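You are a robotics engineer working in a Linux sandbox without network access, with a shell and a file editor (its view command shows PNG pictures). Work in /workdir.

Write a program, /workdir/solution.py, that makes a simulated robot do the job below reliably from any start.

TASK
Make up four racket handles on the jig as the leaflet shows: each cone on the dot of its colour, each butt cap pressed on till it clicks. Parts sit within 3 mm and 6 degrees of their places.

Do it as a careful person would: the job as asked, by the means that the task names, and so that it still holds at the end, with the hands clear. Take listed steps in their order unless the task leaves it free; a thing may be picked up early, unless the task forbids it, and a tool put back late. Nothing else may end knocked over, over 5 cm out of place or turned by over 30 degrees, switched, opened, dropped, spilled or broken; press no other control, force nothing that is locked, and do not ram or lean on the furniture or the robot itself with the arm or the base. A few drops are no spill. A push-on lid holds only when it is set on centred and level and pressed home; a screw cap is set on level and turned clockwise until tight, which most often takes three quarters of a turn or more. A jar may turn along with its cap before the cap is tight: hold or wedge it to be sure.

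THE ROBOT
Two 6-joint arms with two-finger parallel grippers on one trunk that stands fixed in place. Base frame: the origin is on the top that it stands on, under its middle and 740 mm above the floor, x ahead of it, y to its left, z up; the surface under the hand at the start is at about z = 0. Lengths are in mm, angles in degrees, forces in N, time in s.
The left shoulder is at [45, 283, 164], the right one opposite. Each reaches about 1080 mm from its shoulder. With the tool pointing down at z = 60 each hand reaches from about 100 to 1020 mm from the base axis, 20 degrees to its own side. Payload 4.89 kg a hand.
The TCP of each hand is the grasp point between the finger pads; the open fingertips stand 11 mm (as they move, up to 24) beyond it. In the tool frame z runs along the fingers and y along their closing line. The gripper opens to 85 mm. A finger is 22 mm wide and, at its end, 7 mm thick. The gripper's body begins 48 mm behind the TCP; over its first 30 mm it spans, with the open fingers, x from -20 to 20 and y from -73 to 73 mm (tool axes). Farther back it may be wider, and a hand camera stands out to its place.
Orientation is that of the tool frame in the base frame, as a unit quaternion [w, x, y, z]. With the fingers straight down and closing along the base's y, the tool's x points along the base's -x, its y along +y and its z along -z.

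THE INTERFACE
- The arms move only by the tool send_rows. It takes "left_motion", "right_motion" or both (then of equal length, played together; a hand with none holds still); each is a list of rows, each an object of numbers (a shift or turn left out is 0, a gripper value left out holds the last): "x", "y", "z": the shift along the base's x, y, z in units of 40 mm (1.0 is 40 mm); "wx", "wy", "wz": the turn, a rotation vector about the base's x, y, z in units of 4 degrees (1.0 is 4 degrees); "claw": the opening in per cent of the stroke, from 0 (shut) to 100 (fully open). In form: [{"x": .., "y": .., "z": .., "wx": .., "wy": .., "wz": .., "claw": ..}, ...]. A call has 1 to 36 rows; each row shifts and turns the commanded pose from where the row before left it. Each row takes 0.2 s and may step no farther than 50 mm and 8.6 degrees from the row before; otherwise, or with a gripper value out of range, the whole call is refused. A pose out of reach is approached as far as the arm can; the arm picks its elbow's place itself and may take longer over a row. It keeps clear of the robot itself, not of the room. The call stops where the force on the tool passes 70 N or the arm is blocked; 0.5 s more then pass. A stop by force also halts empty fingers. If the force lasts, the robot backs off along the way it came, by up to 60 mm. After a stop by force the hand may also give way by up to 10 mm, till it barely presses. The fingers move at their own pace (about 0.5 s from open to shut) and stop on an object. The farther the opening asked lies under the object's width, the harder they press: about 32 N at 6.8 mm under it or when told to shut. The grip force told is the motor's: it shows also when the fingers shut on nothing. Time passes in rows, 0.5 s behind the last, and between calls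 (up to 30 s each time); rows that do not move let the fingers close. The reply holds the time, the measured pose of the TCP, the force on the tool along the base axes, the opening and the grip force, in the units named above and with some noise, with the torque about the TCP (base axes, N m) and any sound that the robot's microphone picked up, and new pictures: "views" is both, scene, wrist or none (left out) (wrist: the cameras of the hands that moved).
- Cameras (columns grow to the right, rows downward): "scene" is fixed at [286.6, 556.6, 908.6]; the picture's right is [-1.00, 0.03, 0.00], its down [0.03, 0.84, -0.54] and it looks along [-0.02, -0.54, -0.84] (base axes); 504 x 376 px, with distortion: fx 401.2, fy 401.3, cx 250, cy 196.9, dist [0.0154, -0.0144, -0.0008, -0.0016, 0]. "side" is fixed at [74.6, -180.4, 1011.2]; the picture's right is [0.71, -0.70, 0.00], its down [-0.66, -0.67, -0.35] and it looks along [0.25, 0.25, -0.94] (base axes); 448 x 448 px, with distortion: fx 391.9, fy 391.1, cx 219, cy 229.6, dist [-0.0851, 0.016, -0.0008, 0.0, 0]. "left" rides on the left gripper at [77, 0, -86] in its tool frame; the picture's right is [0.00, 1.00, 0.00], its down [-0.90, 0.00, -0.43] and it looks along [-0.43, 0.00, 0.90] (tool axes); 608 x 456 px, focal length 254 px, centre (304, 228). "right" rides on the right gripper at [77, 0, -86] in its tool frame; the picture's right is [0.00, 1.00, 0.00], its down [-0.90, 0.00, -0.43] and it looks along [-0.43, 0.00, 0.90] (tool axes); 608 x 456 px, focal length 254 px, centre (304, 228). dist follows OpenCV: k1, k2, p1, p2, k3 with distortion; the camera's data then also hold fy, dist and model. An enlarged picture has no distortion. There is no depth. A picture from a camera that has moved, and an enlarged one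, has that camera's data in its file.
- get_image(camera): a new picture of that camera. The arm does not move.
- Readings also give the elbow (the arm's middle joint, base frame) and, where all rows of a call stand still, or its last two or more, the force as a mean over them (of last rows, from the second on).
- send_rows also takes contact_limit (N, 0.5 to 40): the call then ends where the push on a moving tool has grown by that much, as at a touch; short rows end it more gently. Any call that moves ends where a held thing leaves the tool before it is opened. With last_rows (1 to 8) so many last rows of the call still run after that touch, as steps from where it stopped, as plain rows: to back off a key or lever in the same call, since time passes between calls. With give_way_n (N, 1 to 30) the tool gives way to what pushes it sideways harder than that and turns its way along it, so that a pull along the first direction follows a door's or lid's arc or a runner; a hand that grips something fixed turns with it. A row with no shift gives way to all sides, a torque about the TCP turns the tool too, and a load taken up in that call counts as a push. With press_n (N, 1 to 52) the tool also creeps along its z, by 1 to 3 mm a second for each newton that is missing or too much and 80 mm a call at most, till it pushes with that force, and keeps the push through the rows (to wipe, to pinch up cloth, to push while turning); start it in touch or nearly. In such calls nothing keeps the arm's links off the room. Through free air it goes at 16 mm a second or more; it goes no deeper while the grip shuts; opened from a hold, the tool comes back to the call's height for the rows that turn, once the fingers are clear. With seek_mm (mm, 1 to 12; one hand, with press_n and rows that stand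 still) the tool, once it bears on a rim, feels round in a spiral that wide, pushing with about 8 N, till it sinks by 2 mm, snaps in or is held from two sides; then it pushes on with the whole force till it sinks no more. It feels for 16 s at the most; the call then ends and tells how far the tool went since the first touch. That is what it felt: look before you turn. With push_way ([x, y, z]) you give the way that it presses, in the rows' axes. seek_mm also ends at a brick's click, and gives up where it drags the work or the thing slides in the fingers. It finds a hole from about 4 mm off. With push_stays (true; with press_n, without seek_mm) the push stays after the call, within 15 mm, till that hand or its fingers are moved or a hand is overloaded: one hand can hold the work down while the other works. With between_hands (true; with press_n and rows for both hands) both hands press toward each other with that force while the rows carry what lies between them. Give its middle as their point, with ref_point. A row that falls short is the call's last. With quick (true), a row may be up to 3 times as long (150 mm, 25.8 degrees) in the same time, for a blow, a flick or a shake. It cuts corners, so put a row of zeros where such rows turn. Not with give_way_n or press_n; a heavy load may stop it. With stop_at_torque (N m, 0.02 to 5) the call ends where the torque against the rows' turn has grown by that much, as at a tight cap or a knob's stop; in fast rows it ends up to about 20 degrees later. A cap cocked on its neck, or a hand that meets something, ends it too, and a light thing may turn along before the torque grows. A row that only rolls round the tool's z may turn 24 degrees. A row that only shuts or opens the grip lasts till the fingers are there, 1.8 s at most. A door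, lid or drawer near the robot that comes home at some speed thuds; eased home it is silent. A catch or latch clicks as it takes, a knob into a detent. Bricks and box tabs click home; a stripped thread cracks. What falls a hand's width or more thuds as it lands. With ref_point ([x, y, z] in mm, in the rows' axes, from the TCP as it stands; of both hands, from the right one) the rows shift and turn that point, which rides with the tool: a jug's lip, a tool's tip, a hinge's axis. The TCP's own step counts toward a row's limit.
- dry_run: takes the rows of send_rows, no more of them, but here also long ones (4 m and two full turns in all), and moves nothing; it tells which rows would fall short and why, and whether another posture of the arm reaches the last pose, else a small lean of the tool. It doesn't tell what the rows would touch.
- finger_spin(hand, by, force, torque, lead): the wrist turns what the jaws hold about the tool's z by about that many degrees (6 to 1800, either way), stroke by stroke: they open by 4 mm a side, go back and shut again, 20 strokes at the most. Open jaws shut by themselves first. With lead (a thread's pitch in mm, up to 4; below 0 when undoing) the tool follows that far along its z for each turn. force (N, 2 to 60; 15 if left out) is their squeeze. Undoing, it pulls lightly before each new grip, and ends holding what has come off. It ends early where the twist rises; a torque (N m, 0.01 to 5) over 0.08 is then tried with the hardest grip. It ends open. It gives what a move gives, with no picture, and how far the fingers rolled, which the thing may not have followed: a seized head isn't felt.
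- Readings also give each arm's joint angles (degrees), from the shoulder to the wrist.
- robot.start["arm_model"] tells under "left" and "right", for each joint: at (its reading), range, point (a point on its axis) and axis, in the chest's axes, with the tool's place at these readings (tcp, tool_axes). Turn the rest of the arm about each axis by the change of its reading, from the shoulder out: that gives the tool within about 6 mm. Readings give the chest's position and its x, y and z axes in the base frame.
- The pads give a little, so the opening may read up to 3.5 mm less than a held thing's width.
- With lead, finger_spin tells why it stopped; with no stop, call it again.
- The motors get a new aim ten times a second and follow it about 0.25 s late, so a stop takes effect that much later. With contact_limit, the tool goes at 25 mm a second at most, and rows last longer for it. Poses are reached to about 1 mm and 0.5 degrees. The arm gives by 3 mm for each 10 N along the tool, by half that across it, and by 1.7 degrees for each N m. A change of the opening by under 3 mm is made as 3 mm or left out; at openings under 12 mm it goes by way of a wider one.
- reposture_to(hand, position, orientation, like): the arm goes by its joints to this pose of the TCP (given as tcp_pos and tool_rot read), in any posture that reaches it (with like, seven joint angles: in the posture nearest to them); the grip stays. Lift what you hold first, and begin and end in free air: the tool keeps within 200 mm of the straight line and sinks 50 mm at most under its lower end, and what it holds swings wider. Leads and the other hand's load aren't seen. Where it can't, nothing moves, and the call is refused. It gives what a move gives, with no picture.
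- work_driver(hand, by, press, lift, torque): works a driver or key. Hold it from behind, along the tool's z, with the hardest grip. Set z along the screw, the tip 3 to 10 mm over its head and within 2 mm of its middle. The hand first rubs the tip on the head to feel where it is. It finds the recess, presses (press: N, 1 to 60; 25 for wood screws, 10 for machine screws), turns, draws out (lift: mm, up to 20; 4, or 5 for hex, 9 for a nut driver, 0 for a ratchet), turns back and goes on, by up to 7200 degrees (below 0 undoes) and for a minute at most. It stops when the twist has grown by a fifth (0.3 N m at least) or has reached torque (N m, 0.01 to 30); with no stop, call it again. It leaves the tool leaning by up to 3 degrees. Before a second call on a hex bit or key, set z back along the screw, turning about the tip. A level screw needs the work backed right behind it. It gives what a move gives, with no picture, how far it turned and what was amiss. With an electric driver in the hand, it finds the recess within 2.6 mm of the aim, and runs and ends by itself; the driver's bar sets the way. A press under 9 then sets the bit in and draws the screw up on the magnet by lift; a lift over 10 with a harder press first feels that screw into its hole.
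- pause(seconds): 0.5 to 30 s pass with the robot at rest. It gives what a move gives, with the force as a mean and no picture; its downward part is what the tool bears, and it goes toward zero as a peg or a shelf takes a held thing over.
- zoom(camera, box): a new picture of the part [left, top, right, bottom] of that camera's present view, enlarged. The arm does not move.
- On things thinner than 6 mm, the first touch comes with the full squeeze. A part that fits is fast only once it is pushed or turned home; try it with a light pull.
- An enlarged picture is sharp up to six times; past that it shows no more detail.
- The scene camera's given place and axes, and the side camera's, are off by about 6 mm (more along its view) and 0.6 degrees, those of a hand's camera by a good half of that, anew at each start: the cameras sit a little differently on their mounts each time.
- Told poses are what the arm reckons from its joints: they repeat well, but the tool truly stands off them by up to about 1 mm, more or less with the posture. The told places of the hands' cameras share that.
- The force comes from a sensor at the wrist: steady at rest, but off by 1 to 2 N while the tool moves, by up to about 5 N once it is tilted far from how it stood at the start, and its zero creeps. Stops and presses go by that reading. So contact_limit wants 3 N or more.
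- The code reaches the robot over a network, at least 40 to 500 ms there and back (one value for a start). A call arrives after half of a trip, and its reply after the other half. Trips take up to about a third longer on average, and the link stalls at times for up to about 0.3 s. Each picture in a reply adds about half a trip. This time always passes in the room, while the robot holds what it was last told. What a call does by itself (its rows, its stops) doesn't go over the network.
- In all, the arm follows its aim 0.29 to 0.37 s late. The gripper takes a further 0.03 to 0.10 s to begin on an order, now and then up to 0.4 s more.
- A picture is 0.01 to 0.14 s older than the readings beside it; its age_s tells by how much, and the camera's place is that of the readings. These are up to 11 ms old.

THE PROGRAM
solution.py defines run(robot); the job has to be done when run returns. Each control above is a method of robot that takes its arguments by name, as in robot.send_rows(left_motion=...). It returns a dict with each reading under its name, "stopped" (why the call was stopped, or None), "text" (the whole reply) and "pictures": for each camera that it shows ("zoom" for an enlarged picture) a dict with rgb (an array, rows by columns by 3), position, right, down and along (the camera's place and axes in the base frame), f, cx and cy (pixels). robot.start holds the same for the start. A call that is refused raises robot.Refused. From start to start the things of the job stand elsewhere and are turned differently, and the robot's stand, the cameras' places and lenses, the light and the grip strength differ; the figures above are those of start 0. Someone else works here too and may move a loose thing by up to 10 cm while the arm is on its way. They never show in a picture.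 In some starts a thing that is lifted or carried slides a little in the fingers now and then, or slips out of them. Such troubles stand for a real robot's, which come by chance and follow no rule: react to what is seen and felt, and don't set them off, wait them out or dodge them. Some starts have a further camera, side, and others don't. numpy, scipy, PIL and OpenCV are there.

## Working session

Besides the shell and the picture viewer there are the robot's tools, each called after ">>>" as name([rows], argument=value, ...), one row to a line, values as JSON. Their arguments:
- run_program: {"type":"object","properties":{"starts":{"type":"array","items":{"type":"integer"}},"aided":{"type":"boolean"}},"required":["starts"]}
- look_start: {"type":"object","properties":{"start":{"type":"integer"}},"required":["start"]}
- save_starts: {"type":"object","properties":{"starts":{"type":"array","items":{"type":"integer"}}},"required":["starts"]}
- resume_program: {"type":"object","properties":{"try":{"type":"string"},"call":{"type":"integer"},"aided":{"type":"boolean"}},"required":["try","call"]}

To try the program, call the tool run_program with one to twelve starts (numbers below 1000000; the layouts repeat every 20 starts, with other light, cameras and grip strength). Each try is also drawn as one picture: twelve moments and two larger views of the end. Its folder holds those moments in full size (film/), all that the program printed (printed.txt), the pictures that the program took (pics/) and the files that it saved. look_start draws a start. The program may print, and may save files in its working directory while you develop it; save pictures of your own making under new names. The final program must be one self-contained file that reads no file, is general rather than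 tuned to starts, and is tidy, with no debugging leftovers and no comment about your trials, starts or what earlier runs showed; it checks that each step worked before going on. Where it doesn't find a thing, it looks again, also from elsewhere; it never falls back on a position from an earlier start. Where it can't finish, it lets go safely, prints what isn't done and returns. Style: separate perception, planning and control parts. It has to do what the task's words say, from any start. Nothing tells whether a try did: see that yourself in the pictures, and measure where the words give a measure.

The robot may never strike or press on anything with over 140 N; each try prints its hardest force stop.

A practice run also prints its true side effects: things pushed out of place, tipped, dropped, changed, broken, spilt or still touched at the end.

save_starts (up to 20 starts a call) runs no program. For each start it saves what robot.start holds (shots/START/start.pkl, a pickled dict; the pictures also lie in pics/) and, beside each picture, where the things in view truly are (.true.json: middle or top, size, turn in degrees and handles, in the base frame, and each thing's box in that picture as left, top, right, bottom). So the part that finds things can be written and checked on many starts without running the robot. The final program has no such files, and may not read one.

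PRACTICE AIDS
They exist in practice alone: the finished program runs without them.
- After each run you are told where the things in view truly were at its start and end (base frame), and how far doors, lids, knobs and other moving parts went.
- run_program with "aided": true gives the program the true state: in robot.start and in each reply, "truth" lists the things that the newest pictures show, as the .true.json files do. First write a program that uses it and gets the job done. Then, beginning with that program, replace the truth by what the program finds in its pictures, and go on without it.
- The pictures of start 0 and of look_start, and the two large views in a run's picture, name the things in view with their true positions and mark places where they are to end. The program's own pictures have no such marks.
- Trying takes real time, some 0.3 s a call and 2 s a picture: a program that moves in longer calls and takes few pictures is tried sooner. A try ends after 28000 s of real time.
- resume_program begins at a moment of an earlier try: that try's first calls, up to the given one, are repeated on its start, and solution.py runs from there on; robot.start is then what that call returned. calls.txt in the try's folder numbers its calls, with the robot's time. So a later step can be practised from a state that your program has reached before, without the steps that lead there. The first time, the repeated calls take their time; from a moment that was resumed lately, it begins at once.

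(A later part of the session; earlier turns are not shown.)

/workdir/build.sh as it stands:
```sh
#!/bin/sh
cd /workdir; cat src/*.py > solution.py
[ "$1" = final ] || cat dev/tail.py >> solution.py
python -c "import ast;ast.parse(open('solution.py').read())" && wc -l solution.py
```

```bash
cd /workdir && ./build.sh && wc -l solution.py src/*.py && ls && cat src/a_model.py
```

```text
1895 solution.py
  1895 solution.py
   279 src/a_model.py
   598 src/b_perception.py
   349 src/c_planning.py
   177 src/d_control.py
   387 src/e_job.py
  3685 total
build.sh
dev
mont.py
pics
runs
shots
solution.py
src
src_all.py
start0
tab.py
v
"""Makes up four racket handles on the jig: the cones, then the handles, then the butt caps.

Lengths are in mm. A pose is a 4 x 4 matrix in the base frame. The frame of a part lies in the
middle of the end that goes on first, with z along its axis and x and y square to its flats.
"""
from collections import Counter
from dataclasses import dataclass, field, replace
from functools import lru_cache, partial
from itertools import product

import cv2
import numpy as np
from scipy.sparse.csgraph import dijkstra
from scipy.spatial.transform import Rotation

# ======================================================================================
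# Model: poses, shapes and what is known of the bench
# ======================================================================================

SIDES = {"right": -1, "left": 1}
COLOURS = ("green", "red", "blue", "yellow")
JIG_TOP, PIN_TOP, BOARD_TOP = 26.0, 121.0, 8.0
STATIONS = (-105.0, -35.0, 35.0, 105.0)
DOT_RADIUS = 21.15
DOWN = np.diag([-1.0, 1.0, -1.0, 1.0])


class Trouble(Exception):
    """A step did not go as planned."""


def shift(x=0.0, y=0.0, z=0.0):
    pose = np.eye(4)
    pose[:3, 3] = x, y, z
    return pose


def turn(x=0.0, y=0.0, z=0.0):
    """The pose that turns by a rotation vector, given in degrees."""
    pose = np.eye(4)
    pose[:3, :3] = cv2.Rodrigues(np.radians([x, y, z]))[0]
    return pose


def inverse(pose):
    return np.linalg.inv(pose)


def carry(pose, points):
    """Points as one pose, or each of a stack of poses, places them."""
    return points @ np.swapaxes(pose[..., :3, :3], -1, -2) + pose[..., None, :3, 3]


def difference(start, end):
    """The shift and the rotation vector (degrees) that lead from one pose to another."""
    rotation = Rotation.from_matrix(end[:3, :3] @ start[:3, :3].T)
    return end[:3, 3] - start[:3, 3], rotation.as_rotvec(degrees=True)


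def length(vectors):
    return np.linalg.norm(vectors, axis=-1)


def lean(axis):
    """Degrees between a direction and straight up."""
    return np.degrees(np.arccos(np.clip(axis[..., 2], -1, 1)))


def heading(pose):
    return np.degrees(np.arctan2(pose[1, 0], pose[0, 0]))


def ring(radius, z, sides=40, x=0.0, y=0.0):
    """Corners of a level polygon; the radius is that of its flats."""
    angles = (np.arange(sides) + 0.5) * 2 * np.pi / sides
    reach = radius / np.cos(np.pi / sides)
    return np.c_[x + reach * np.cos(angles), y + reach * np.sin(angles), np.full(sides, z)]


class Piece:
    """A convex piece of a shape, bounded by a box or by a cylinder along z."""

    def __init__(self, corners, cylinder):
        self.corners, self.cylinder = corners, cylinder
        self.middle = (corners.max(0) + corners.min(0)) / 2
        self.half = (corners.max(0) - corners.min(0)) / 2
        self.radius = length((corners - self.middle)[:, :2]).max()

    def distance(self, points):
        over = np.abs(points - self.middle)
        if self.cylinder:
            over = np.stack([length(over[..., :2]) - self.radius, over[..., 2] - self.half[2]], -1)
        else:
            over = over - self.half
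        return length(np.maximum(over, 0)) + np.minimum(over.max(-1), 0)

    def skin(self, spacing):
        """Points spread over the piece's bounds."""
        counts = np.ceil(2 * self.half / spacing).astype(int) + 1
        if self.cylinder:
            levels = np.linspace(-self.half[2], self.half[2], counts[2])
            return self.middle + np.vstack([ring(0.93 * self.radius, z, 8) for z in levels])
        grid = np.array(list(product(*(np.linspace(-1, 1, n) for n in counts))))
        return self.middle + grid[np.abs(grid).max(1) == 1] * self.half


def block(xs, ys, zs):
    return Piece(np.array(list(product(xs, ys, zs)), float), cylinder=False)


def lathe(profile, sides=40, x=0.0, y=0.0):
    """A piece made of rings, each given as (z, radius)."""
    return Piece(np.vstack([ring(r, z, sides, x, y) for z, r in profile]), cylinder=True)


def peg(x, y, top):
    return lathe([(0, 4), (top, 4)], 12, x, y)


@dataclass(eq=False)
class Shape:
    name: str
    body: list                                  # the pieces that make its outline
    extras: list = field(default_factory=list)  # pins, pegs and rims
    spots: list = field(default_factory=list)   # rings of another colour on its top
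    tone: str = None                            # its colour, if all of its kind share one
    symmetry: int = 180                         # degrees about z that leave it as it was
    tilts: tuple = (0,)                         # the tilts that it can rest at
    contrast: float = 0.16                      # the step that a picture makes at its outline
    sheens: tuple = (0,)                        # how far inside its outline its tone may begin

    def __post_init__(self):
        self.corners = np.vstack([piece.corners for piece in self.body])
        self.size = np.ptp(self.corners, axis=0)
        self.middle = (self.corners.max(0) + self.corners.min(0)) / 2
        self.pieces = self.body + self.extras
        self.width, self.top = self.size[:2].min(), self.corners[:, 2].max()


def board(name, half, pegs, peg_top):
    rims = [block((end * half, end * (half - 5)), (-75, 75), (0, 13)) for end in (-1, 1)]
    return Shape(name, [block((-half, half), (-75, 75), (0, BOARD_TOP))],
                 extras=rims + [peg(x, y, peg_top) for x, y in pegs], tone="brown")


CONE = Shape("cone", [lathe([(0, 6.25), (19.5, 8.6)]),
                      lathe([(19.5, 8.6), (37, 12.6), (49.2, 12.7)])],
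             symmetry=15, tilts=(0, 80, 180), contrast=0.45, sheens=(0, 1.5, 3))
HANDLE = Shape("handle", [lathe([(11.5, 12), (148.5, 12), (150, 10.6)], 8),
                          lathe([(0, 8.75), (11.5, 8.75)])],
               tone="wood", symmetry=45, tilts=(0, 90))
CAP = Shape("butt cap", [lathe([(0, 14.4), (13.7, 14.6), (15, 13.5)], 8)],
            spots=[ring(8, 15.1)], tone="dark", symmetry=45, tilts=(0, 22, 90, 180),
            contrast=0.35)
JIG = Shape("jig", [block((-143.6, 143.6), (-34.1, 34.1), (JIG_TOP - 0.5, JIG_TOP))],
            extras=[block((-145, 145), (-35, 35), (0, JIG_TOP))]
            + [peg(x, 0, PIN_TOP) for x in STATIONS],
            spots=[ring(DOT_RADIUS, JIG_TOP, x=x) for x in STATIONS], tone="grey")
DOTS = Shape("dots", [lathe([(JIG_TOP, DOT_RADIUS + 2)], x=x) for x in STATIONS])
TRAY_PEGS = list(product((8, 88), (-36, 36)))
TRAY = board("cone board", 130, TRAY_PEGS, 33)
RACK = board("handle board", 85, product((-40, 40), (-36, 36)), 43)
LEAFLET = Shape("leaflet", [block((0, 330), (-225, 225), (-150, 0))])
LEAFLET_SLOPE = 54
POST = Shape("post", [block((-75, 85), (-45, 45), (0, 100))])

PARTS = (CONE, HANDLE, CAP)                      # in the order of the leaflet
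SEAT = {CONE: JIG_TOP, HANDLE: 64.0, CAP: 203.5}  # height of a part's frame once it is home
MOUTH = {CONE: PIN_TOP, HANDLE: PIN_TOP, CAP: 214.0}  # ... and where it begins to go on
REST_TILTS = {CONE: (0, 80), HANDLE: (90,), CAP: (0, 90)}  # how it may be put down on the way


@dataclass(eq=False)
class Thing:
    shape: Shape
    pose: np.ndarray
    colour: str = None
    score: float = 0.0

    @property
    def tone(self):
        return self.colour or self.shape.tone

    @property
    def centre(self):
        return carry(self.pose, self.shape.middle)[0]

    @property
    def tilt(self):
        return lean(self.pose[:3, 2])

    @property
    def label(self):
        return f"{self.colour} {self.shape.name}" if self.colour else self.shape.name

    def distance(self, points):
        local = (points - self.pose[:3, 3]) @ self.pose[:3, :3]
        return np.min([piece.distance(local) for piece in self.shape.pieces], axis=0)

    def variants(self):
        """All poses in which it would look as it does."""
        return np.array([self.pose @ turn(z=angle) for angle in range(0, 360, self.shape.symmetry)])


def rod(start, end, radius):
    """A cylinder that encloses the capsule between two points."""
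    span = length(end - start)
    pose = shift(*start)
    pose[:3, :3] = Rotation.align_vectors([end - start], [[0, 0, 1]])[0].as_matrix()
    return Thing(Shape("rod", [lathe([(-radius, radius), (span + radius, radius)], 12)]), pose)


def edging(thing):
    """A band round the rim of a board or of the jig."""
    x, y = thing.shape.size[:2] / 2
    walls = [block((side * (x - 6), side * (x + 5)), (-y - 5, y + 5), (0, thing.shape.top)) for side in (-1, 1)]
    walls += [block((-x, x), (side * (y - 3), side * (y + 5)), (0, thing.shape.top)) for side in (-1, 1)]
    return Thing(Shape("edging", walls), thing.pose)


def fingertip(opening):
    """How far the fingertips stand beyond the TCP."""
    return np.sqrt(57.15 ** 2 - (opening / 2 - 4.9) ** 2) - 32.5


@lru_cache(maxsize=None)
def gripper(opening):
    """The gripper in the tool frame: its body is the fingers' ends, the rest are extras."""
    inner, tip = opening / 2, fingertip(opening)
    ends, rest = [], [block((-20, 20), (-30, 30), (-80, -48)),
                      block((36, 96), (-23, 23), (-120, -76)),
                      block((-54, -26), (-23, 23), (-120, -80))]
    for side in (-1, 1):
        def span(near, far):
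            return side * near, side * far
        ends += [block((-11, 11), span(inner, inner + 7.2), (tip - 37.5, tip)),
                 block((-8, 8), span(inner + 7.2, inner + 13.5), (tip - 40, tip - 6.5))]
        rest += [block((-17, 17), span(inner + 2, inner + 24), (tip - 55, tip - 38)),
                 block((-19, 19), span(inner, min(inner + 40, 74)), (tip - 75, tip - 52)),
                 block((-19, 19), span(28, 62 + inner / 3.5), (-98, tip - 75))]
    return Shape("gripper", ends, rest)


class Bench:
    """What is known of the bench and of how far the job has come."""

    def __init__(self):
        self.low = self.high = None   # corners (x, y) of the free top
        self.clutter = []
        self.jig = None
        self.dots = None              # the colour of each station
        self.boards = []
        self.loose = []
        self.seated = set()           # (shape, station)
        self.clicked = set()          # stations whose cap has clicked

    def seat(self, shape, station):
        """The part as it stands once it is home."""
        pose = self.jig.pose @ shift(STATIONS[station], 0, SEAT[shape])
        return Thing(shape, pose, self.dots[station] if shape is CONE else None)

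    def assembly(self):
        return [self.seat(shape, station) for shape in PARTS for station in range(len(STATIONS))
                if (shape, station) in self.seated]

    def assembly_without(self, station):
        return [self.seat(shape, other) for shape, other in self.seated if other != station]

    def things(self):
        jig = [self.jig] + self.assembly() if self.jig else []
        return [Thing(POST, np.eye(4))] + self.clutter + jig + self.boards + self.loose

    def ground(self, points):
        """The height of what a thing would rest on at these places."""
        height = np.zeros(points.shape[:-1])
        for thing in self.boards + ([self.jig] if self.jig else []):
            local = (points[..., :2] - thing.pose[:2, 3]) @ thing.pose[:2, :2]
            height[(np.abs(local) < thing.shape.size[:2] / 2).all(-1)] = thing.shape.top
        return height
```

```bash
cd /workdir && cat src/e_job.py
```

```text
# ======================================================================================
# The job
# ======================================================================================

TRIES = 4
PRESS_FORCES = (18, 34, 52)
OVER_LEAFLET = 325.0   # a height of the TCP at which the hand passes over the leaflet


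class Job:
    """One hand works at a time; the other waits at its park, high over the back of the bench."""

    def __init__(self, robot):
        start = robot.start
        arms = {side: Arm(start["arm_model"][side], np.array(start["chest position"])) for side in SIDES}
        self.link, self.bench = Link(robot), Bench()
        self.hands = {side: Hand(self.link, side) for side in SIDES}
        self.eyes = Eyes(self.link, self.hands, arms)
        self.planner = Planner(self.bench, arms, lambda side: self.hands[side].pose)
        self.hand = None   # the one that is away from its park

    # Getting about

    def stow(self):
        """Lifts both hands over the leaflet, draws them from under the shelf and parks them."""
        for side, sign in SIDES.items():
            hand = self.hands[side]
            hand.glide(shift(z=max(OVER_LEAFLET - hand.pose[2, 3], 0)) @ hand.pose)
            hand.glide(shift(280, 220 * sign, hand.pose[2, 3]) @ DOWN)
            hand.glide(shift(250, 220 * sign, 600) @ DOWN)
            hand.glide(self.planner.parks[side])

    def park(self):
        if self.hand:
            if not self.travel(self.hand.side, self.planner.parks[self.hand.side]):
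                raise Trouble(f"the {self.hand.side} hand finds no way back")
            self.hand.spread(85)
            self.hand = None

    def travel(self, side, goal, opening=None, beyond=()):
        """Takes a hand to a goal if there is a way there, and on through the poses `beyond`."""
        hand = self.hands[side]
        opening = hand.opening if opening is None else opening
        legs = self.planner.route(side, goal, hand.width if hand.load else opening, hand.load)
        if legs is None:
            return False
        if self.hand is not hand:
            self.park()
        if not hand.reaches([pose for leg in legs for pose in leg] + list(beyond)):
            return False
        self.hand = hand
        if not hand.load:
            hand.spread(opening)
        for leg in legs:
            hand.follow(leg)
        return True

    def visit(self, side, accesses, opening=None, rise=0.0, back=0.0):
        """Goes to the first access that can be reached, or stops so far above and behind it."""
        for access in accesses[:8]:
            if self.travel(side, shift(z=rise) @ access.tool @ shift(z=-back), opening, [access.tool]):
                return access
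        return None

    def side_costs(self):
        return {side: 1.5 * (self.hand not in (None, hand)) for side, hand in self.hands.items()}

    def withdraw(self):
        """Opens the hand and draws it back from the work."""
        self.hand.spread(self.hand.opening)
        if self.hand.feel(-STANDOFF * self.hand.pose[:3, 2], limit=10):
            raise Trouble(f"the {self.hand.side} hand is caught")

    # Looking

    def take_stock(self):
        """Surveys the bench from the parks and, if something is missing, from elsewhere too."""
        self.park()
        overviews = [self.eyes.overview(side) for side in SIDES]
        wholes = [whole for whole, _ in overviews]
        tiles = [tile for _, some in overviews for tile in some]
        if not self.bench.seated:
            measure_room(wholes, self.bench)
        if not survey(tiles, self.bench):
            for side, sign in SIDES.items():
                places = self.planner.viewpoints(side, (300, 270 * sign, 0), 420)
                if self.visit(side, self.planner.by_effort(side, places), 85):
                    tiles += [self.eyes.look(side)]
            self.park()
            survey(tiles, self.bench)
        if self.bench.jig is None:
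            raise Trouble("the jig is not in sight")

    def calibrate(self, side):
        views = []
        for distance, roll in ((380, 0), (190, -135), (190, -45), (190, 45), (190, 135)):
            places = self.planner.viewpoints(side, self.bench.jig.centre, distance)
            places.sort(key=lambda place: place.cost + abs(np.degrees(place.posture[5]) - roll) / 25)
            if self.visit(side, places, 85):
                views.append(self.eyes.look(side))
        if len(views) < 3:
            raise Trouble(f"the {side} hand cannot look at the jig from enough sides")
        calibrate(self.eyes.cameras[side], views, self.bench.jig)

    def prepare(self):
        if self.bench.jig is None:
            self.take_stock()
        for side, camera in self.eyes.cameras.items():
            if not camera.calibrated:
                self.calibrate(side)

    def look_closely(self, thing, margin):
        """Updates what is round a thing, and gives an enlarged picture of it."""
        whole = self.eyes.look(self.hand.side)
        refresh(whole, self.bench, thing.centre)
        return self.eyes.close_up(self.hand.side, whole, carry(thing.pose, thing.shape.corners), margin)

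    def confirm(self, shape, station):
        """Whether a part is seen on its seat, from where the hand is or from another side."""
        side = self.hand.side
        for attempt in range(3):
            if attempt:
                places = self.planner.viewpoints(side, self.bench.seat(shape, station).centre, 190)
                places = [place for place in places if not self.hand.near(place.tool, 999, 70)]
                self.visit(side, self.planner.by_effort(side, places), 85)
            view = self.look_closely(self.bench.seat(shape, station), 15)
            seat = self.bench.seat(shape, station)
            seen = find_seated(view, seat, self.bench.assembly_without(station))
            if seen.score > 0.4 and length(seen.centre - seat.centre) < 3:
                return seen
        return None

    # Handling

    def approach(self, parts, target):
        """Goes to look at one of the parts from where it can be taken for a target."""
        failures = Counter()
        for plan in self.planner.plans(parts, target, self.side_costs()):
            if failures[plan.side, plan.part] < 3:
                if self.visit(plan.side, [plan.pick], plan.grasp.opening, back=STANDOFF):
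                    return plan
                failures[plan.side, plan.part] += 1
        return None

    def inspect(self, part):
        """Has a close look at a part, with whichever hand can; tells whether one could."""
        for side in sorted(SIDES, key=self.side_costs().get):
            if self.visit(side, self.planner.by_effort(side, self.planner.viewpoints(side, part.centre, 190)), 85):
                examine(self.look_closely(part, 15), part, self.bench)
                return True
        return False

    def take(self, parts, target):
        """Picks up one of the parts for a target, and tells whether any of them can go there."""
        plan = self.approach(parts, target)
        if plan is None and self.inspect(parts[0]):
            plan = self.approach(parts, target)
        for _ in range(TRIES):
            if plan is None:
                return False
            hand, looked_from = self.hand, self.hand.pose
            examine(self.look_closely(plan.part, 15), plan.part, self.bench)
            plan = self.approach([plan.part], target)
            if plan and self.hand is hand and hand.near(looked_from, 25, 30):
                self.grip(plan)
                return True
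        raise Trouble(f"no steady look at the {parts[0].label}")

    def grip(self, plan):
        hand, part = self.hand, plan.part
        hand.aim(plan.pick.tool @ shift(z=-STANDOFF), np.array([0, 0, STANDOFF]))
        try:
            hand.feel(plan.pick.tool[:3, 3] - hand.pose[:3, 3])
            if not hand.near(plan.pick.tool, 3.5, 3):
                raise Trouble(f"something is in the way of the fingers at the {part.label}")
            hand.shut()
            if not hand.holds(part.shape):
                raise Trouble(f"the fingers have missed the {part.label}")
            hand.load = replace(part, pose=plan.grasp.held)
            if hand.feel((0, 0, self.planner.lift(part)), limit=12):
                raise Trouble(f"the {part.label} does not come free")
        except Trouble:
            self.withdraw()
            raise
        self.bench.loose.remove(part)

    def carry_to(self, target):
        """Takes the held part to the end of a target's way, and gives the access that it is for."""
        hand = self.hand
        places = self.planner.accesses(hand.side, target, hand.load.pose, hand.opening)
        return self.visit(hand.side, self.planner.by_effort(hand.side, places), None, target.rise, target.back)

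    def put_down(self, targets):
        """Sets the held part on the top at the first of some targets that can be reached."""
        hand = self.hand
        for target in targets:
            if self.carry_to(target):
                hand.feel((0, 0, 25 - target.rise))
                hand.feel((0, 0, -30), step=1.5, limit=5)
                self.withdraw()
                return
        raise Trouble(f"there is no place to put the {hand.load.label} down")

    def line_up(self, station):
        """Brings the held part just over its seat, by what the camera shows of both."""
        hand, bench, shape = self.hand, self.bench, self.hand.load.shape
        for _ in range(TRIES):
            target = self.planner.seating(bench.seat(shape, station))
            if not self.carry_to(target):
                raise Trouble(f"there is no way to the seat of the {hand.load.label}")
            whole = self.eyes.look(hand.side)
            if not track(whole, bench.jig, bench.assembly() + bench.loose + [hand.held], flat):
                raise Trouble("the jig is not where it was")
            seat = bench.seat(shape, station)
            shown = [hand.held, seat] if shape is CAP else [hand.held]
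            corners = np.vstack([carry(thing.pose, shape.corners) for thing in shown])
            view = self.eyes.close_up(hand.side, whole, corners, 12)
            hand.load = find_held(view, hand.load, hand.pose)
            if shape is CAP:
                handle = find_seated(view, bench.seat(HANDLE, station), [hand.held])
                if handle.score < 0.4:
                    continue
                top = handle.pose @ shift(z=HANDLE.top)
                seat.pose = shift(*top[:2, 3], SEAT[CAP]) @ turn(z=heading(top))
            goal = shift(z=target.rise) @ nearest_variant(seat, hand.held.pose).pose @ inverse(hand.load.pose)
            if hand.near(goal @ shift(z=-target.back), 12, 8):
                hand.aim(goal, hand.load.pose[:3, 3])
                return
        raise Trouble(f"the {hand.load.label} cannot be lined up")

    def lower(self, seek):
        """Slides the lined-up part down, and tells whether it came to rest on its seat."""
        hand, shape = self.hand, self.hand.load.shape

        def down_to(height, step, limit):
            return hand.feel((0, 0, min(height - hand.held.pose[2, 3], 0)), step, limit)

        if down_to(MOUTH[shape] - 6, 1, 8):
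            if not seek:
                return False
            hand.push(10, seek_mm=5)
        if down_to(SEAT[shape] + 4, 5, 14):
            return False
        for _ in range(3):
            if not hand.touch((0, 0, SEAT[shape] - 7 - hand.held.pose[2, 3]), 1, 8):
                break
            if hand.held.pose[2, 3] < SEAT[shape] + 2.5:
                return True
        return False

    def put_on(self, station):
        """Puts the held part on a station, lets go of it and checks that it is there."""
        hand, part = self.hand, self.hand.load
        for attempt in range(TRIES):
            self.line_up(station)
            hover, clicks = hand.pose[2, 3], self.link.clicks
            try:
                if self.lower(seek=attempt > 0):
                    break
                hand.feel((0, 0, hover - hand.pose[2, 3]), limit=20)
            except Trouble:
                if hand.load:
                    raise
                break
        else:
            raise Trouble(f"the {part.label} does not go on")
        self.withdraw()
        if not self.confirm(part.shape, station):
            raise Trouble(f"the {part.label} is not on its seat")
        self.bench.seated.add((part.shape, station))
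        if part.shape is CAP and self.link.clicks > clicks:
            self.bench.clicked.add(station)

    def rests(self, part):
        return (self.planner.resting(part, tilt, self.bench.jig.centre * (1, 1, 0))
                for tilt in REST_TILTS[part.shape])

    def mount(self, shape, station):
        """Fetches the part for a station, by way of the bench top if one grasp will not do."""
        for _ in range(3):
            seat = self.bench.seat(shape, station)
            parts = [part for part in self.bench.loose if part.label == seat.label]
            if not parts:
                raise Trouble(f"no loose {seat.label} is in sight")
            if self.take(parts, self.planner.seating(seat)):
                self.put_on(station)
                return
            target = next((target for target in self.rests(parts[0]) if self.take(parts, target)), None)
            if target is None:
                break
            self.put_down([target])
            self.take_stock()
        raise Trouble(f"the {seat.label} cannot be reached")

    def press(self, station):
        """Presses a cap with the shut fingertips, harder each time, till it clicks."""
        cap = self.bench.seat(CAP, station)
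        costs = self.side_costs()
        ways = {side: self.planner.by_effort(side, self.planner.presses(side, cap)) for side in SIDES}
        sides = sorted((side for side in SIDES if ways[side]), key=lambda side: costs[side] + ways[side][0].cost)
        access = next(filter(None, (self.visit(side, ways[side], 0, back=STANDOFF) for side in sides)), None)
        seen = access and self.confirm(CAP, station)
        if not seen:
            raise Trouble("the cap cannot be reached for pressing")
        hand, clicks = self.hand, self.link.clicks
        access = replace(access, tool=shift(*(seen.centre - cap.centre) * (1, 1, 0)) @ access.tool)
        if not self.visit(hand.side, [access], 0):
            raise Trouble("the cap cannot be reached for pressing")
        if hand.touch((0, 0, -HOVER - 5), 1, 5):
            for force in PRESS_FORCES:
                if self.link.clicks == clicks:
                    hand.push(force)
        if self.link.clicks > clicks:
            self.bench.clicked.add(station)
        hand.glide(access.tool)
        hand.glide(access.tool @ shift(z=-STANDOFF))
        if station not in self.bench.clicked:
            raise Trouble("the cap has not clicked")

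    # The whole

    def recover(self):
        if self.hand and self.hand.load:
            self.put_down(self.rests(self.hand.load))
        self.take_stock()

    def work_through(self, steps):
        """Does the steps, coming back to those that went wrong a few times."""
        failures = dict.fromkeys(steps, 0)
        stale = False
        while failures:
            step = min(failures, key=failures.get)
            try:
                if stale:
                    self.recover()
                stale = False
                step()
                del failures[step]
            except Trouble as trouble:
                print(f"Trouble: {trouble}")
                stale = True
                failures[step] += 1
                if failures[step] == TRIES:
                    del failures[step]

    def finish_station(self, shape, station):
        if (shape, station) not in self.bench.seated:
            self.mount(shape, station)
        if shape is CAP and station not in self.bench.clicked:
            self.press(station)

    def work(self):
        self.stow()
        self.work_through([self.prepare])
        if self.bench.dots is None:
            return
        stations = self.planner.stations()
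        for shape in PARTS:
            self.work_through([self.recover])
            self.work_through([partial(self.finish_station, shape, station) for station in stations])
            stations = [station for station in stations if (shape, station) in self.bench.seated]

    def leave(self):
        """Leaves the hands empty and clear of the work."""
        if self.hand and self.hand.load:
            self.put_down(self.rests(self.hand.load))
        self.park()

    def undone(self):
        missing = [f"station {station + 1} has no {shape.name}" for shape in PARTS
                   for station in range(len(STATIONS)) if (shape, station) not in self.bench.seated]
        return missing + [f"the cap of station {station + 1} has not clicked"
                          for shape, station in self.bench.seated
                          if shape is CAP and station not in self.bench.clicked]


def run(robot):
    job = Job(robot)
    for stage in (job.work, job.leave):
        try:
            stage()
        except Trouble as trouble:
            print(f"Trouble: {trouble}")
    undone = job.undone()
    print("Not done: " + "; ".join(undone) if undone else "All four handles are made up.")
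```

>>> run_program(starts=[27,26,30,31,35,36,38,39,20], aided=true)

```text
start 27: the program ran to its end; ended at 716 s after 423 calls; force stops 0; side effects: none; picture: runs/017_start27/film.png
truly, at the start (base frame, mm): handle jig middle [151.0, 44.0, 61.0], turned -100.0 degrees; handle cone middle [211.0, -147.0, 25.0], turned -19.0 degrees; wooden handle middle [203.0, 330.0, 83.0], turned 86.0 degrees; handle cone middle [276.0, -223.0, 33.0], turned -56.0 degrees; wooden handle middle [198.0, 259.0, 83.0], turned 86.0 degrees; handle cone middle [306.0, -285.0, 33.0], turned 56.0 degrees; wooden handle middle [283.0, 324.0, 83.0], turned 86.0 degrees; handle cone middle [320.0, -160.0, 25.0], turned 154.0 degrees; wooden handle middle [278.0, 252.0, 83.0], turned 86.0 degrees; butt cap middle [152.0, -209.0, 16.0], turned 90.0 degrees; butt cap middle [157.0, -361.0, 8.0], turned -133.0 degrees; butt cap middle [200.0, -229.0, 16.0], turned 168.0 degrees; butt cap middle [207.0, -281.0, 16.0], turned 90.0 degrees; handle leaflet middle [519.0, 17.0, 133.0], turned -88.0 degrees
truly, at the end (base frame, mm): handle jig middle [151.0, 44.0, 61.0], turned -100.0 degrees; handle cone middle [170.0, 147.0, 51.0], turned 15.0 degrees; wooden handle middle [133.0, -59.0, 139.0], turned 80.0 degrees; handle cone middle [157.0, 79.0, 51.0], turned 20.0 degrees; wooden handle middle [157.0, 79.0, 139.0], turned 80.0 degrees; handle cone middle [145.0, 10.0, 51.0], turned 110.0 degrees; wooden handle middle [145.0, 10.0, 139.0], turned 80.0 degrees; handle cone middle [133.0, -59.0, 51.0], turned 145.0 degrees; wooden handle middle [169.0, 148.0, 139.0], turned 80.0 degrees; butt cap middle [133.0, -59.0, 211.0], turned 80.0 degrees;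 butt cap middle [169.0, 148.0, 211.0], turned 80.0 degrees; butt cap middle [145.0, 10.0, 211.0], turned 171.0 degrees; butt cap middle [157.0, 79.0, 211.0], turned 125.0 degrees
All four handles are made up.

start 26: the program ran to its end; ended at 821 s after 446 calls; force stops 0; side effects: none; picture: runs/017_start26/film.png
truly, at the start (base frame, mm): handle jig middle [197.0, 20.0, 61.0], turned -135.0 degrees; handle cone middle [363.0, -175.0, 33.0], turned 96.0 degrees; wooden handle middle [241.0, 335.0, 83.0], turned 96.0 degrees; handle cone middle [305.0, -195.0, 33.0], turned 161.0 degrees; wooden handle middle [238.0, 263.0, 83.0], turned 88.0 degrees; handle cone middle [357.0, -222.0, 33.0], turned 62.0 degrees; wooden handle middle [321.0, 331.0, 83.0], turned 93.0 degrees; handle cone middle [262.0, -145.0, 10.0], turned 172.0 degrees; wooden handle middle [318.0, 260.0, 83.0], turned 86.0 degrees; butt cap middle [376.0, -331.0, 12.0], turned 89.0 degrees; butt cap middle [212.0, -331.0, 12.0], turned -142.0 degrees; butt cap middle [311.0, -258.0, 16.0], turned 90.0 degrees; butt cap middle [257.0, -281.0, 16.0], turned 90.0 degrees; handle leaflet middle [555.0, 15.0, 133.0], turned -87.0 degrees; cone board middle [300.0, -245.0, 17.0], turned -90.0 degrees; red t-shirt middle [317.0, -544.0, 32.0], its own corners (two of the hem, then the upper outer ends) [[396.0, -540.0, 1.0], [324.0, -548.0, 1.0], [268.0, -446.0, 1.0], [372.0, -621.0, 1.0]], the middle of its top edge [233.0, -522.0, 5.0], 21% lying open
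truly, at the end (base frame, mm): handle jig middle [197.0, 20.0, 61.0], turned -135.0 degrees; handle cone middle [272.0, 94.0, 51.0], turned 106.0 degrees; wooden handle middle [222.0, 45.0, 139.0], turned 90.0 degrees; handle cone middle [222.0, 45.0, 51.0], turned 165.0 degrees; wooden handle middle [173.0, -5.0, 139.0], turned 90.0 degrees; handle cone middle [173.0, -5.0, 51.0], turned 105.0 degrees; wooden handle middle [123.0, -54.0, 139.0], turned 90.0 degrees; handle cone middle [123.0, -54.0, 51.0], turned -150.0 degrees; wooden handle middle [271.0, 94.0, 139.0], turned 91.0 degrees; butt cap middle [271.0, 94.0, 212.0], turned -89.0 degrees; butt cap middle [123.0, -54.0, 211.0], turned 91.0 degrees; butt cap middle [222.0, 45.0, 211.0], turned 91.0 degrees; butt cap middle [172.0, -5.0, 212.0], turned 90.0 degrees
All four handles are made up.

start 30: the program ran to its end; ended at 721 s after 421 calls; force stops 0; side effects: none; picture: runs/017_start30/film.png
truly, at the start (base frame, mm): handle jig middle [282.0, 54.0, 61.0], turned -123.0 degrees; handle cone middle [454.0, -175.0, 33.0], turned 133.0 degrees; wooden handle middle [344.0, 375.0, 83.0], turned 93.0 degrees; handle cone middle [372.0, -201.0, 33.0], turned -7.0 degrees; wooden handle middle [347.0, 303.0, 83.0], turned 44.0 degrees; handle cone middle [483.0, -245.0, 33.0], turned -152.0 degrees; wooden handle middle [424.0, 379.0, 83.0], turned 91.0 degrees; handle cone middle [408.0, -159.0, 33.0], turned 90.0 degrees; wooden handle middle [427.0, 307.0, 83.0], turned 87.0 degrees; butt cap middle [311.0, -134.0, 16.0], turned -162.0 degrees; butt cap middle [325.0, -281.0, 12.0], turned 85.0 degrees; butt cap middle [362.0, -121.0, 16.0], turned 170.0 degrees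; butt cap middle [417.0, -114.0, 13.0], turned -92.0 degrees; handle leaflet middle [649.0, 87.0, 133.0], turned -91.0 degrees; cone board middle [400.0, -195.0, 17.0], turned -90.0 degrees; handle board middle [386.0, 341.0, 22.0], turned -87.0 degrees
truly, at the end (base frame, mm): handle jig middle [282.0, 54.0, 61.0], turned -123.0 degrees; handle cone middle [339.0, 142.0, 51.0], turned 162.0 degrees; wooden handle middle [301.0, 83.0, 139.0], turned 102.0 degrees; handle cone middle [302.0, 83.0, 51.0], turned 24.0 degrees; wooden handle middle [263.0, 25.0, 139.0], turned 56.0 degrees; handle cone middle [263.0, 25.0, 51.0], turned -119.0 degrees; wooden handle middle [340.0, 142.0, 139.0], turned 57.0 degrees; handle cone middle [224.0, -34.0, 51.0], turned 112.0 degrees; wooden handle middle [225.0, -33.0, 139.0], turned 102.0 degrees; butt cap middle [263.0, 25.0, 211.0], turned -169.0 degrees; butt cap middle [225.0, -33.0, 211.0], turned -34.0 degrees; butt cap middle [340.0, 142.0, 211.0], turned -168.0 degrees; butt cap middle [301.0, 83.0, 211.0], turned -78.0 degrees
All four handles are made up.

start 31: the program ran to its end; ended at 772 s after 445 calls; force stops 0; side effects: none; picture: runs/017_start31/film.png
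truly, at the start (base frame, mm): handle jig middle [206.0, 122.0, 61.0], turned -13.0 degrees; handle cone middle [355.0, -96.0, 25.0], turned -136.0 degrees; wooden handle middle [239.0, 378.0, 83.0], turned 75.0 degrees; handle cone middle [268.0, -241.0, 33.0], turned 86.0 degrees; wooden handle middle [235.0, 306.0, 83.0], turned 84.0 degrees; handle cone middle [388.0, -195.0, 33.0], turned -71.0 degrees; wooden handle middle [318.0, 375.0, 83.0], turned 81.0 degrees; handle cone middle [324.0, -214.0, 33.0], turned 12.0 degrees; wooden handle middle [315.0, 302.0, 83.0], turned 90.0 degrees; butt cap middle [202.0, -159.0, 16.0], turned 90.0 degrees; butt cap middle [202.0, -231.0, 16.0], turned 90.0 degrees; butt cap middle [257.0, -159.0, 16.0], turned 90.0 degrees; butt cap middle [296.0, -106.0, 12.0], turned -98.0 degrees; handle leaflet middle [560.0, 59.0, 133.0], turned -91.0 degrees; cone board middle [300.0, -195.0, 17.0], turned -90.0 degrees; red t-shirt middle [317.0, -494.0, 32.0], its own corners (two of the hem, then the upper outer ends) [[396.0, -490.0, 1.0], [324.0, -498.0, 1.0], [268.0, -396.0, 1.0], [372.0, -571.0, 1.0]], the middle of its top edge [233.0, -472.0, 5.0], 21% lying open
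truly, at the end (base frame, mm): handle jig middle [206.0, 122.0, 61.0], turned -13.0 degrees; handle cone middle [104.0, 145.0, 51.0], turned -99.0 degrees; wooden handle middle [172.0, 130.0, 139.0], turned 32.0 degrees; handle cone middle [172.0, 130.0, 51.0], turned 154.0 degrees; wooden handle middle [240.0, 114.0, 139.0], turned 77.0 degrees; handle cone middle [240.0, 114.0, 51.0], turned -33.0 degrees; wooden handle middle [308.0, 99.0, 139.0], turned 77.0 degrees; handle cone middle [309.0, 99.0, 51.0], turned 7.0 degrees; wooden handle middle [103.0, 146.0, 139.0], turned 122.0 degrees; butt cap middle [103.0, 146.0, 211.0], turned 122.0 degrees; butt cap middle [172.0, 130.0, 211.0], turned 122.0 degrees; butt cap middle [308.0, 99.0, 211.0], turned 122.0 degrees; butt cap middle [240.0, 114.0, 211.0], turned -103.0 degrees
Trouble: the butt cap has slipped out of the fingers
All four handles are made up.

start 35: the program ran to its end; ended at 828 s after 443 calls; force stops 0; side effects: none; picture: runs/017_start35/film.png
truly, at the start (base frame, mm): handle jig middle [318.0, -114.0, 61.0], turned 26.0 degrees; handle cone middle [387.0, -247.0, 25.0], turned 176.0 degrees; wooden handle middle [362.0, 235.0, 83.0], turned 84.0 degrees; handle cone middle [466.0, -286.0, 33.0], turned 75.0 degrees; wooden handle middle [355.0, 163.0, 83.0], turned 84.0 degrees; handle cone middle [491.0, -345.0, 33.0], turned 87.0 degrees; wooden handle middle [442.0, 227.0, 83.0], turned 84.0 degrees; handle cone middle [406.0, -359.0, 33.0], turned -67.0 degrees; wooden handle middle [435.0, 155.0, 83.0], turned 84.0 degrees; butt cap middle [302.0, -309.0, 16.0], turned 90.0 degrees; butt cap middle [369.0, -433.0, 12.0], turned 55.0 degrees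; butt cap middle [353.0, -335.0, 16.0], turned 68.0 degrees; butt cap middle [357.0, -381.0, 16.0], turned 90.0 degrees; handle leaflet middle [661.0, -106.0, 133.0], turned -90.0 degrees; red t-shirt middle [417.0, -644.0, 32.0], its own corners (two of the hem, then the upper outer ends) [[496.0, -640.0, 1.0], [424.0, -648.0, 1.0], [368.0, -546.0, 1.0], [472.0, -721.0, 1.0]], the middle of its top edge [333.0, -622.0, 5.0], 21% lying open; cone board middle [400.0, -345.0, 17.0], turned -90.0 degrees
truly, at the end (base frame, mm): handle jig middle [318.0, -114.0, 61.0], turned 26.0 degrees; handle cone middle [224.0, -160.0, 51.0], turned -164.0 degrees; wooden handle middle [224.0, -160.0, 139.0], turned 71.0 degrees; handle cone middle [287.0, -129.0, 51.0], turned 115.0 degrees; wooden handle middle [287.0, -130.0, 139.0], turned 71.0 degrees; handle cone middle [350.0, -98.0, 51.0], turned 142.0 degrees; wooden handle middle [412.0, -67.0, 139.0], turned 71.0 degrees; handle cone middle [412.0, -67.0, 51.0], turned -3.0 degrees; wooden handle middle [350.0, -98.0, 139.0], turned 71.0 degrees; butt cap middle [412.0, -67.0, 211.0], turned -19.0 degrees; butt cap middle [224.0, -160.0, 211.0], turned 116.0 degrees; butt cap middle [350.0, -98.0, 211.0], turned 71.0 degrees; butt cap middle [287.0, -130.0, 211.0], turned 116.0 degrees
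All four handles are made up.

start 36: the program ran to its end; ended at 822 s after 446 calls; force stops 0; side effects: none; picture: runs/017_start36/film.png
truly, at the start (base frame, mm): handle jig middle [321.0, 215.0, 61.0], turned -18.0 degrees; handle cone middle [488.0, -85.0, 33.0], turned -4.0 degrees; wooden handle middle [340.0, 431.0, 83.0], turned 90.0 degrees; handle cone middle [425.0, -116.0, 33.0], turned -88.0 degrees; wooden handle middle [340.0, 359.0, 83.0], turned 90.0 degrees; handle cone middle [472.0, -194.0, 33.0], turned 56.0 degrees; wooden handle middle [420.0, 431.0, 83.0], turned 90.0 degrees; handle cone middle [409.0, -58.0, 25.0], turned -29.0 degrees; wooden handle middle [420.0, 359.0, 83.0], turned 90.0 degrees; butt cap middle [250.0, -103.0, 8.0], turned -7.0 degrees; butt cap middle [290.0, -162.0, 16.0], turned -177.0 degrees; butt cap middle [374.0, -149.0, 16.0], turned 58.0 degrees; butt cap middle [353.0, -48.0, 8.0], turned -85.0 degrees; handle leaflet middle [654.0, 149.0, 133.0], turned -88.0 degrees; handle board middle [380.0, 395.0, 22.0], turned -90.0 degrees; cone board middle [400.0, -145.0, 17.0], turned -90.0 degrees
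truly, at the end (base frame, mm): handle jig middle [321.0, 215.0, 61.0], turned -18.0 degrees; handle cone middle [221.0, 247.0, 51.0], turned 33.0 degrees; wooden handle middle [288.0, 225.0, 139.0], turned 27.0 degrees; handle cone middle [288.0, 225.0, 51.0], turned -54.0 degrees; wooden handle middle [421.0, 183.0, 139.0], turned 72.0 degrees; handle cone middle [354.0, 204.0, 51.0], turned 127.0 degrees; wooden handle middle [221.0, 247.0, 139.0], turned 72.0 degrees; handle cone middle [421.0, 183.0, 51.0], turned -16.0 degrees; wooden handle middle [354.0, 204.0, 139.0], turned 72.0 degrees; butt cap middle [288.0, 225.0, 211.0], turned 72.0 degrees; butt cap middle [221.0, 247.0, 212.0], turned -154.0 degrees; butt cap middle [421.0, 183.0, 211.0], turned 72.0 degrees; butt cap middle [354.0, 204.0, 211.0], turned -63.0 degrees
Trouble: the fingers have missed the butt cap
All four handles are made up.

start 38: the program ran to its end; ended at 810 s after 466 calls; force stops 0; side effects: none; picture: runs/017_start38/film.png
truly, at the start (base frame, mm): handle jig middle [160.0, -25.0, 61.0], turned -90.0 degrees; handle cone middle [288.0, -248.0, 33.0], turned 156.0 degrees; wooden handle middle [190.0, 281.0, 83.0], turned 90.0 degrees; handle cone middle [287.0, -350.0, 33.0], turned 34.0 degrees; wooden handle middle [190.0, 209.0, 83.0], turned 90.0 degrees; handle cone middle [342.0, -349.0, 33.0], turned -161.0 degrees; wooden handle middle [270.0, 281.0, 83.0], turned 90.0 degrees; handle cone middle [226.0, -195.0, 25.0], turned 108.0 degrees; wooden handle middle [270.0, 209.0, 83.0], turned 90.0 degrees; butt cap middle [199.0, -369.0, 16.0], turned -3.0 degrees; butt cap middle [302.0, -198.0, 8.0], turned -154.0 degrees;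 butt cap middle [213.0, -297.0, 16.0], turned -103.0 degrees; handle leaflet middle [507.0, -47.0, 133.0], turned -89.0 degrees; red t-shirt middle [267.0, -594.0, 32.0], its own corners (two of the hem, then the upper outer ends) [[346.0, -590.0, 1.0], [274.0, -598.0, 1.0], [218.0, -496.0, 1.0], [322.0, -671.0, 1.0]], the middle of its top edge [183.0, -572.0, 5.0], 21% lying open; cone board middle [250.0, -295.0, 17.0], turned -90.0 degrees
truly, at the end (base frame, mm): handle jig middle [160.0, -25.0, 61.0], turned -90.0 degrees; handle cone middle [160.0, 80.0, 51.0], turned 157.0 degrees; wooden handle middle [160.0, 10.0, 139.0], turned 90.0 degrees; handle cone middle [160.0, 10.0, 51.0], turned 19.0 degrees; wooden handle middle [160.0, -60.0, 139.0], turned 90.0 degrees; handle cone middle [160.0, -60.0, 51.0], turned -160.0 degrees; wooden handle middle [160.0, 80.0, 139.0], turned 90.0 degrees; handle cone middle [160.0, -130.0, 51.0], turned 112.0 degrees; wooden handle middle [160.0, -129.0, 139.0], turned 90.0 degrees; butt cap middle [160.0, -60.0, 211.0], turned 0.0 degrees; butt cap middle [160.0, -129.0, 211.0], turned -134.0 degrees; butt cap middle [160.0, 80.0, 211.0], turned 180.0 degrees; butt cap middle [160.0, 10.0, 211.0], turned -90.0 degrees
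All four handles are made up.

start 39: the program ran to its end; ended at 931 s after 438 calls; force stops 0; side effects: none; picture: runs/017_start39/film.png
truly, at the start (base frame, mm): handle jig middle [160.0, -25.0, 61.0], turned -90.0 degrees; handle cone middle [319.0, -223.0, 33.0], turned 134.0 degrees; wooden handle middle [206.0, 279.0, 83.0], turned 91.0 degrees; handle cone middle [237.0, -332.0, 33.0], turned 0.0 degrees; wooden handle middle [207.0, 207.0, 83.0], turned 91.0 degrees; handle cone middle [340.0, -284.0, 33.0], turned -173.0 degrees; wooden handle middle [286.0, 281.0, 83.0], turned 91.0 degrees; handle cone middle [271.0, -287.0, 33.0], turned 89.0 degrees; wooden handle middle [287.0, 209.0, 83.0], turned 91.0 degrees; butt cap middle [141.0, -240.0, 16.0], turned -136.0 degrees; butt cap middle [338.0, -379.0, 13.0], turned 153.0 degrees; butt cap middle [231.0, -211.0, 13.0], turned -37.0 degrees; butt cap middle [196.0, -273.0, 16.0], turned 107.0 degrees; handle leaflet middle [512.0, -60.0, 133.0], turned -93.0 degrees; red t-shirt middle [267.0, -594.0, 32.0], its own corners (two of the hem, then the upper outer ends) [[346.0, -590.0, 1.0], [274.0, -598.0, 1.0], [218.0, -496.0, 1.0], [322.0, -671.0, 1.0]], the middle of its top edge [183.0, -572.0, 5.0], 21% lying open
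truly, at the end (base frame, mm): handle jig middle [160.0, -25.0, 61.0], turned -90.0 degrees; handle cone middle [327.0, -291.0, 18.0], turned -158.0 degrees; wooden handle middle [160.0, -60.0, 139.0], turned 90.0 degrees; handle cone middle [160.0, 10.0, 51.0], turned 44.0 degrees; wooden handle middle [160.0, 10.0, 139.0], turned 90.0 degrees; handle cone middle [160.0, -60.0, 51.0], turned -176.0 degrees; wooden handle middle [285.0, 282.0, 83.0], turned 91.0 degrees; handle cone middle [160.0, -130.0, 51.0], turned 91.0 degrees; wooden handle middle [160.0, -130.0, 139.0], turned 45.0 degrees; butt cap middle [160.0, -60.0, 211.0], turned -135.0 degrees; butt cap middle [338.0, -379.0, 13.0], turned 153.0 degrees; butt cap middle [160.0, -130.0, 211.0], turned 0.0 degrees; butt cap middle [160.0, 10.0, 211.0], turned 135.0 degrees
Trouble: the fingers have missed the green cone
Trouble: the green cone cannot be reached
Trouble: the green cone cannot be reached
Trouble: the green cone cannot be reached
Not done: station 4 has no cone; station 4 has no handle; station 4 has no butt cap

start 20: the program ran to its end; ended at 821 s after 439 calls; force stops 0; side effects: none; picture: runs/017_start20/film.png
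truly, at the start (base frame, mm): handle jig middle [260.0, 75.0, 61.0], turned -90.0 degrees; handle cone middle [416.0, -161.0, 33.0], turned 6.0 degrees; wooden handle middle [290.0, 381.0, 83.0], turned 90.0 degrees; handle cone middle [309.0, -238.0, 33.0], turned 64.0 degrees; wooden handle middle [290.0, 309.0, 83.0], turned 90.0 degrees; handle cone middle [337.0, -106.0, 25.0], turned -144.0 degrees; wooden handle middle [370.0, 381.0, 83.0], turned 90.0 degrees; handle cone middle [336.0, -162.0, 33.0], turned 124.0 degrees; wooden handle middle [370.0, 309.0, 83.0], turned 90.0 degrees; butt cap middle [246.0, -143.0, 16.0], turned -72.0 degrees; butt cap middle [244.0, -264.0, 16.0], turned -162.0 degrees; butt cap middle [414.0, -211.0, 16.0], turned -2.0 degrees; butt cap middle [402.0, -261.0, 16.0], turned 74.0 degrees; handle leaflet middle [607.0, 71.0, 133.0], turned -89.0 degrees; red t-shirt middle [367.0, -494.0, 32.0], its own corners (two of the hem, then the upper outer ends) [[446.0, -490.0, 1.0], [374.0, -498.0, 1.0], [318.0, -396.0, 1.0], [422.0, -571.0, 1.0]], the middle of its top edge [283.0, -472.0, 5.0], 21% lying open; handle board middle [330.0, 345.0, 22.0], turned -90.0 degrees
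truly, at the end (base frame, mm): handle jig middle [260.0, 75.0, 61.0], turned -90.0 degrees; handle cone middle [260.0, 180.0, 51.0], turned 82.0 degrees; wooden handle middle [260.0, -30.0, 139.0], turned 90.0 degrees; handle cone middle [260.0, 111.0, 51.0], turned 110.0 degrees; wooden handle middle [260.0, 40.0, 139.0], turned 90.0 degrees; handle cone middle [260.0, 40.0, 51.0], turned -119.0 degrees; wooden handle middle [260.0, 180.0, 139.0], turned 45.0 degrees; handle cone middle [260.0, -30.0, 51.0], turned 111.0 degrees; wooden handle middle [260.0, 110.0, 139.0], turned 90.0 degrees; butt cap middle [260.0, 180.0, 211.0], turned -90.0 degrees; butt cap middle [260.0, 110.0, 211.0], turned -180.0 degrees; butt cap middle [260.0, -30.0, 211.0], turned 0.0 degrees; butt cap middle [260.0, 40.0, 211.0], turned 90.0 degrees
All four handles are made up.
```

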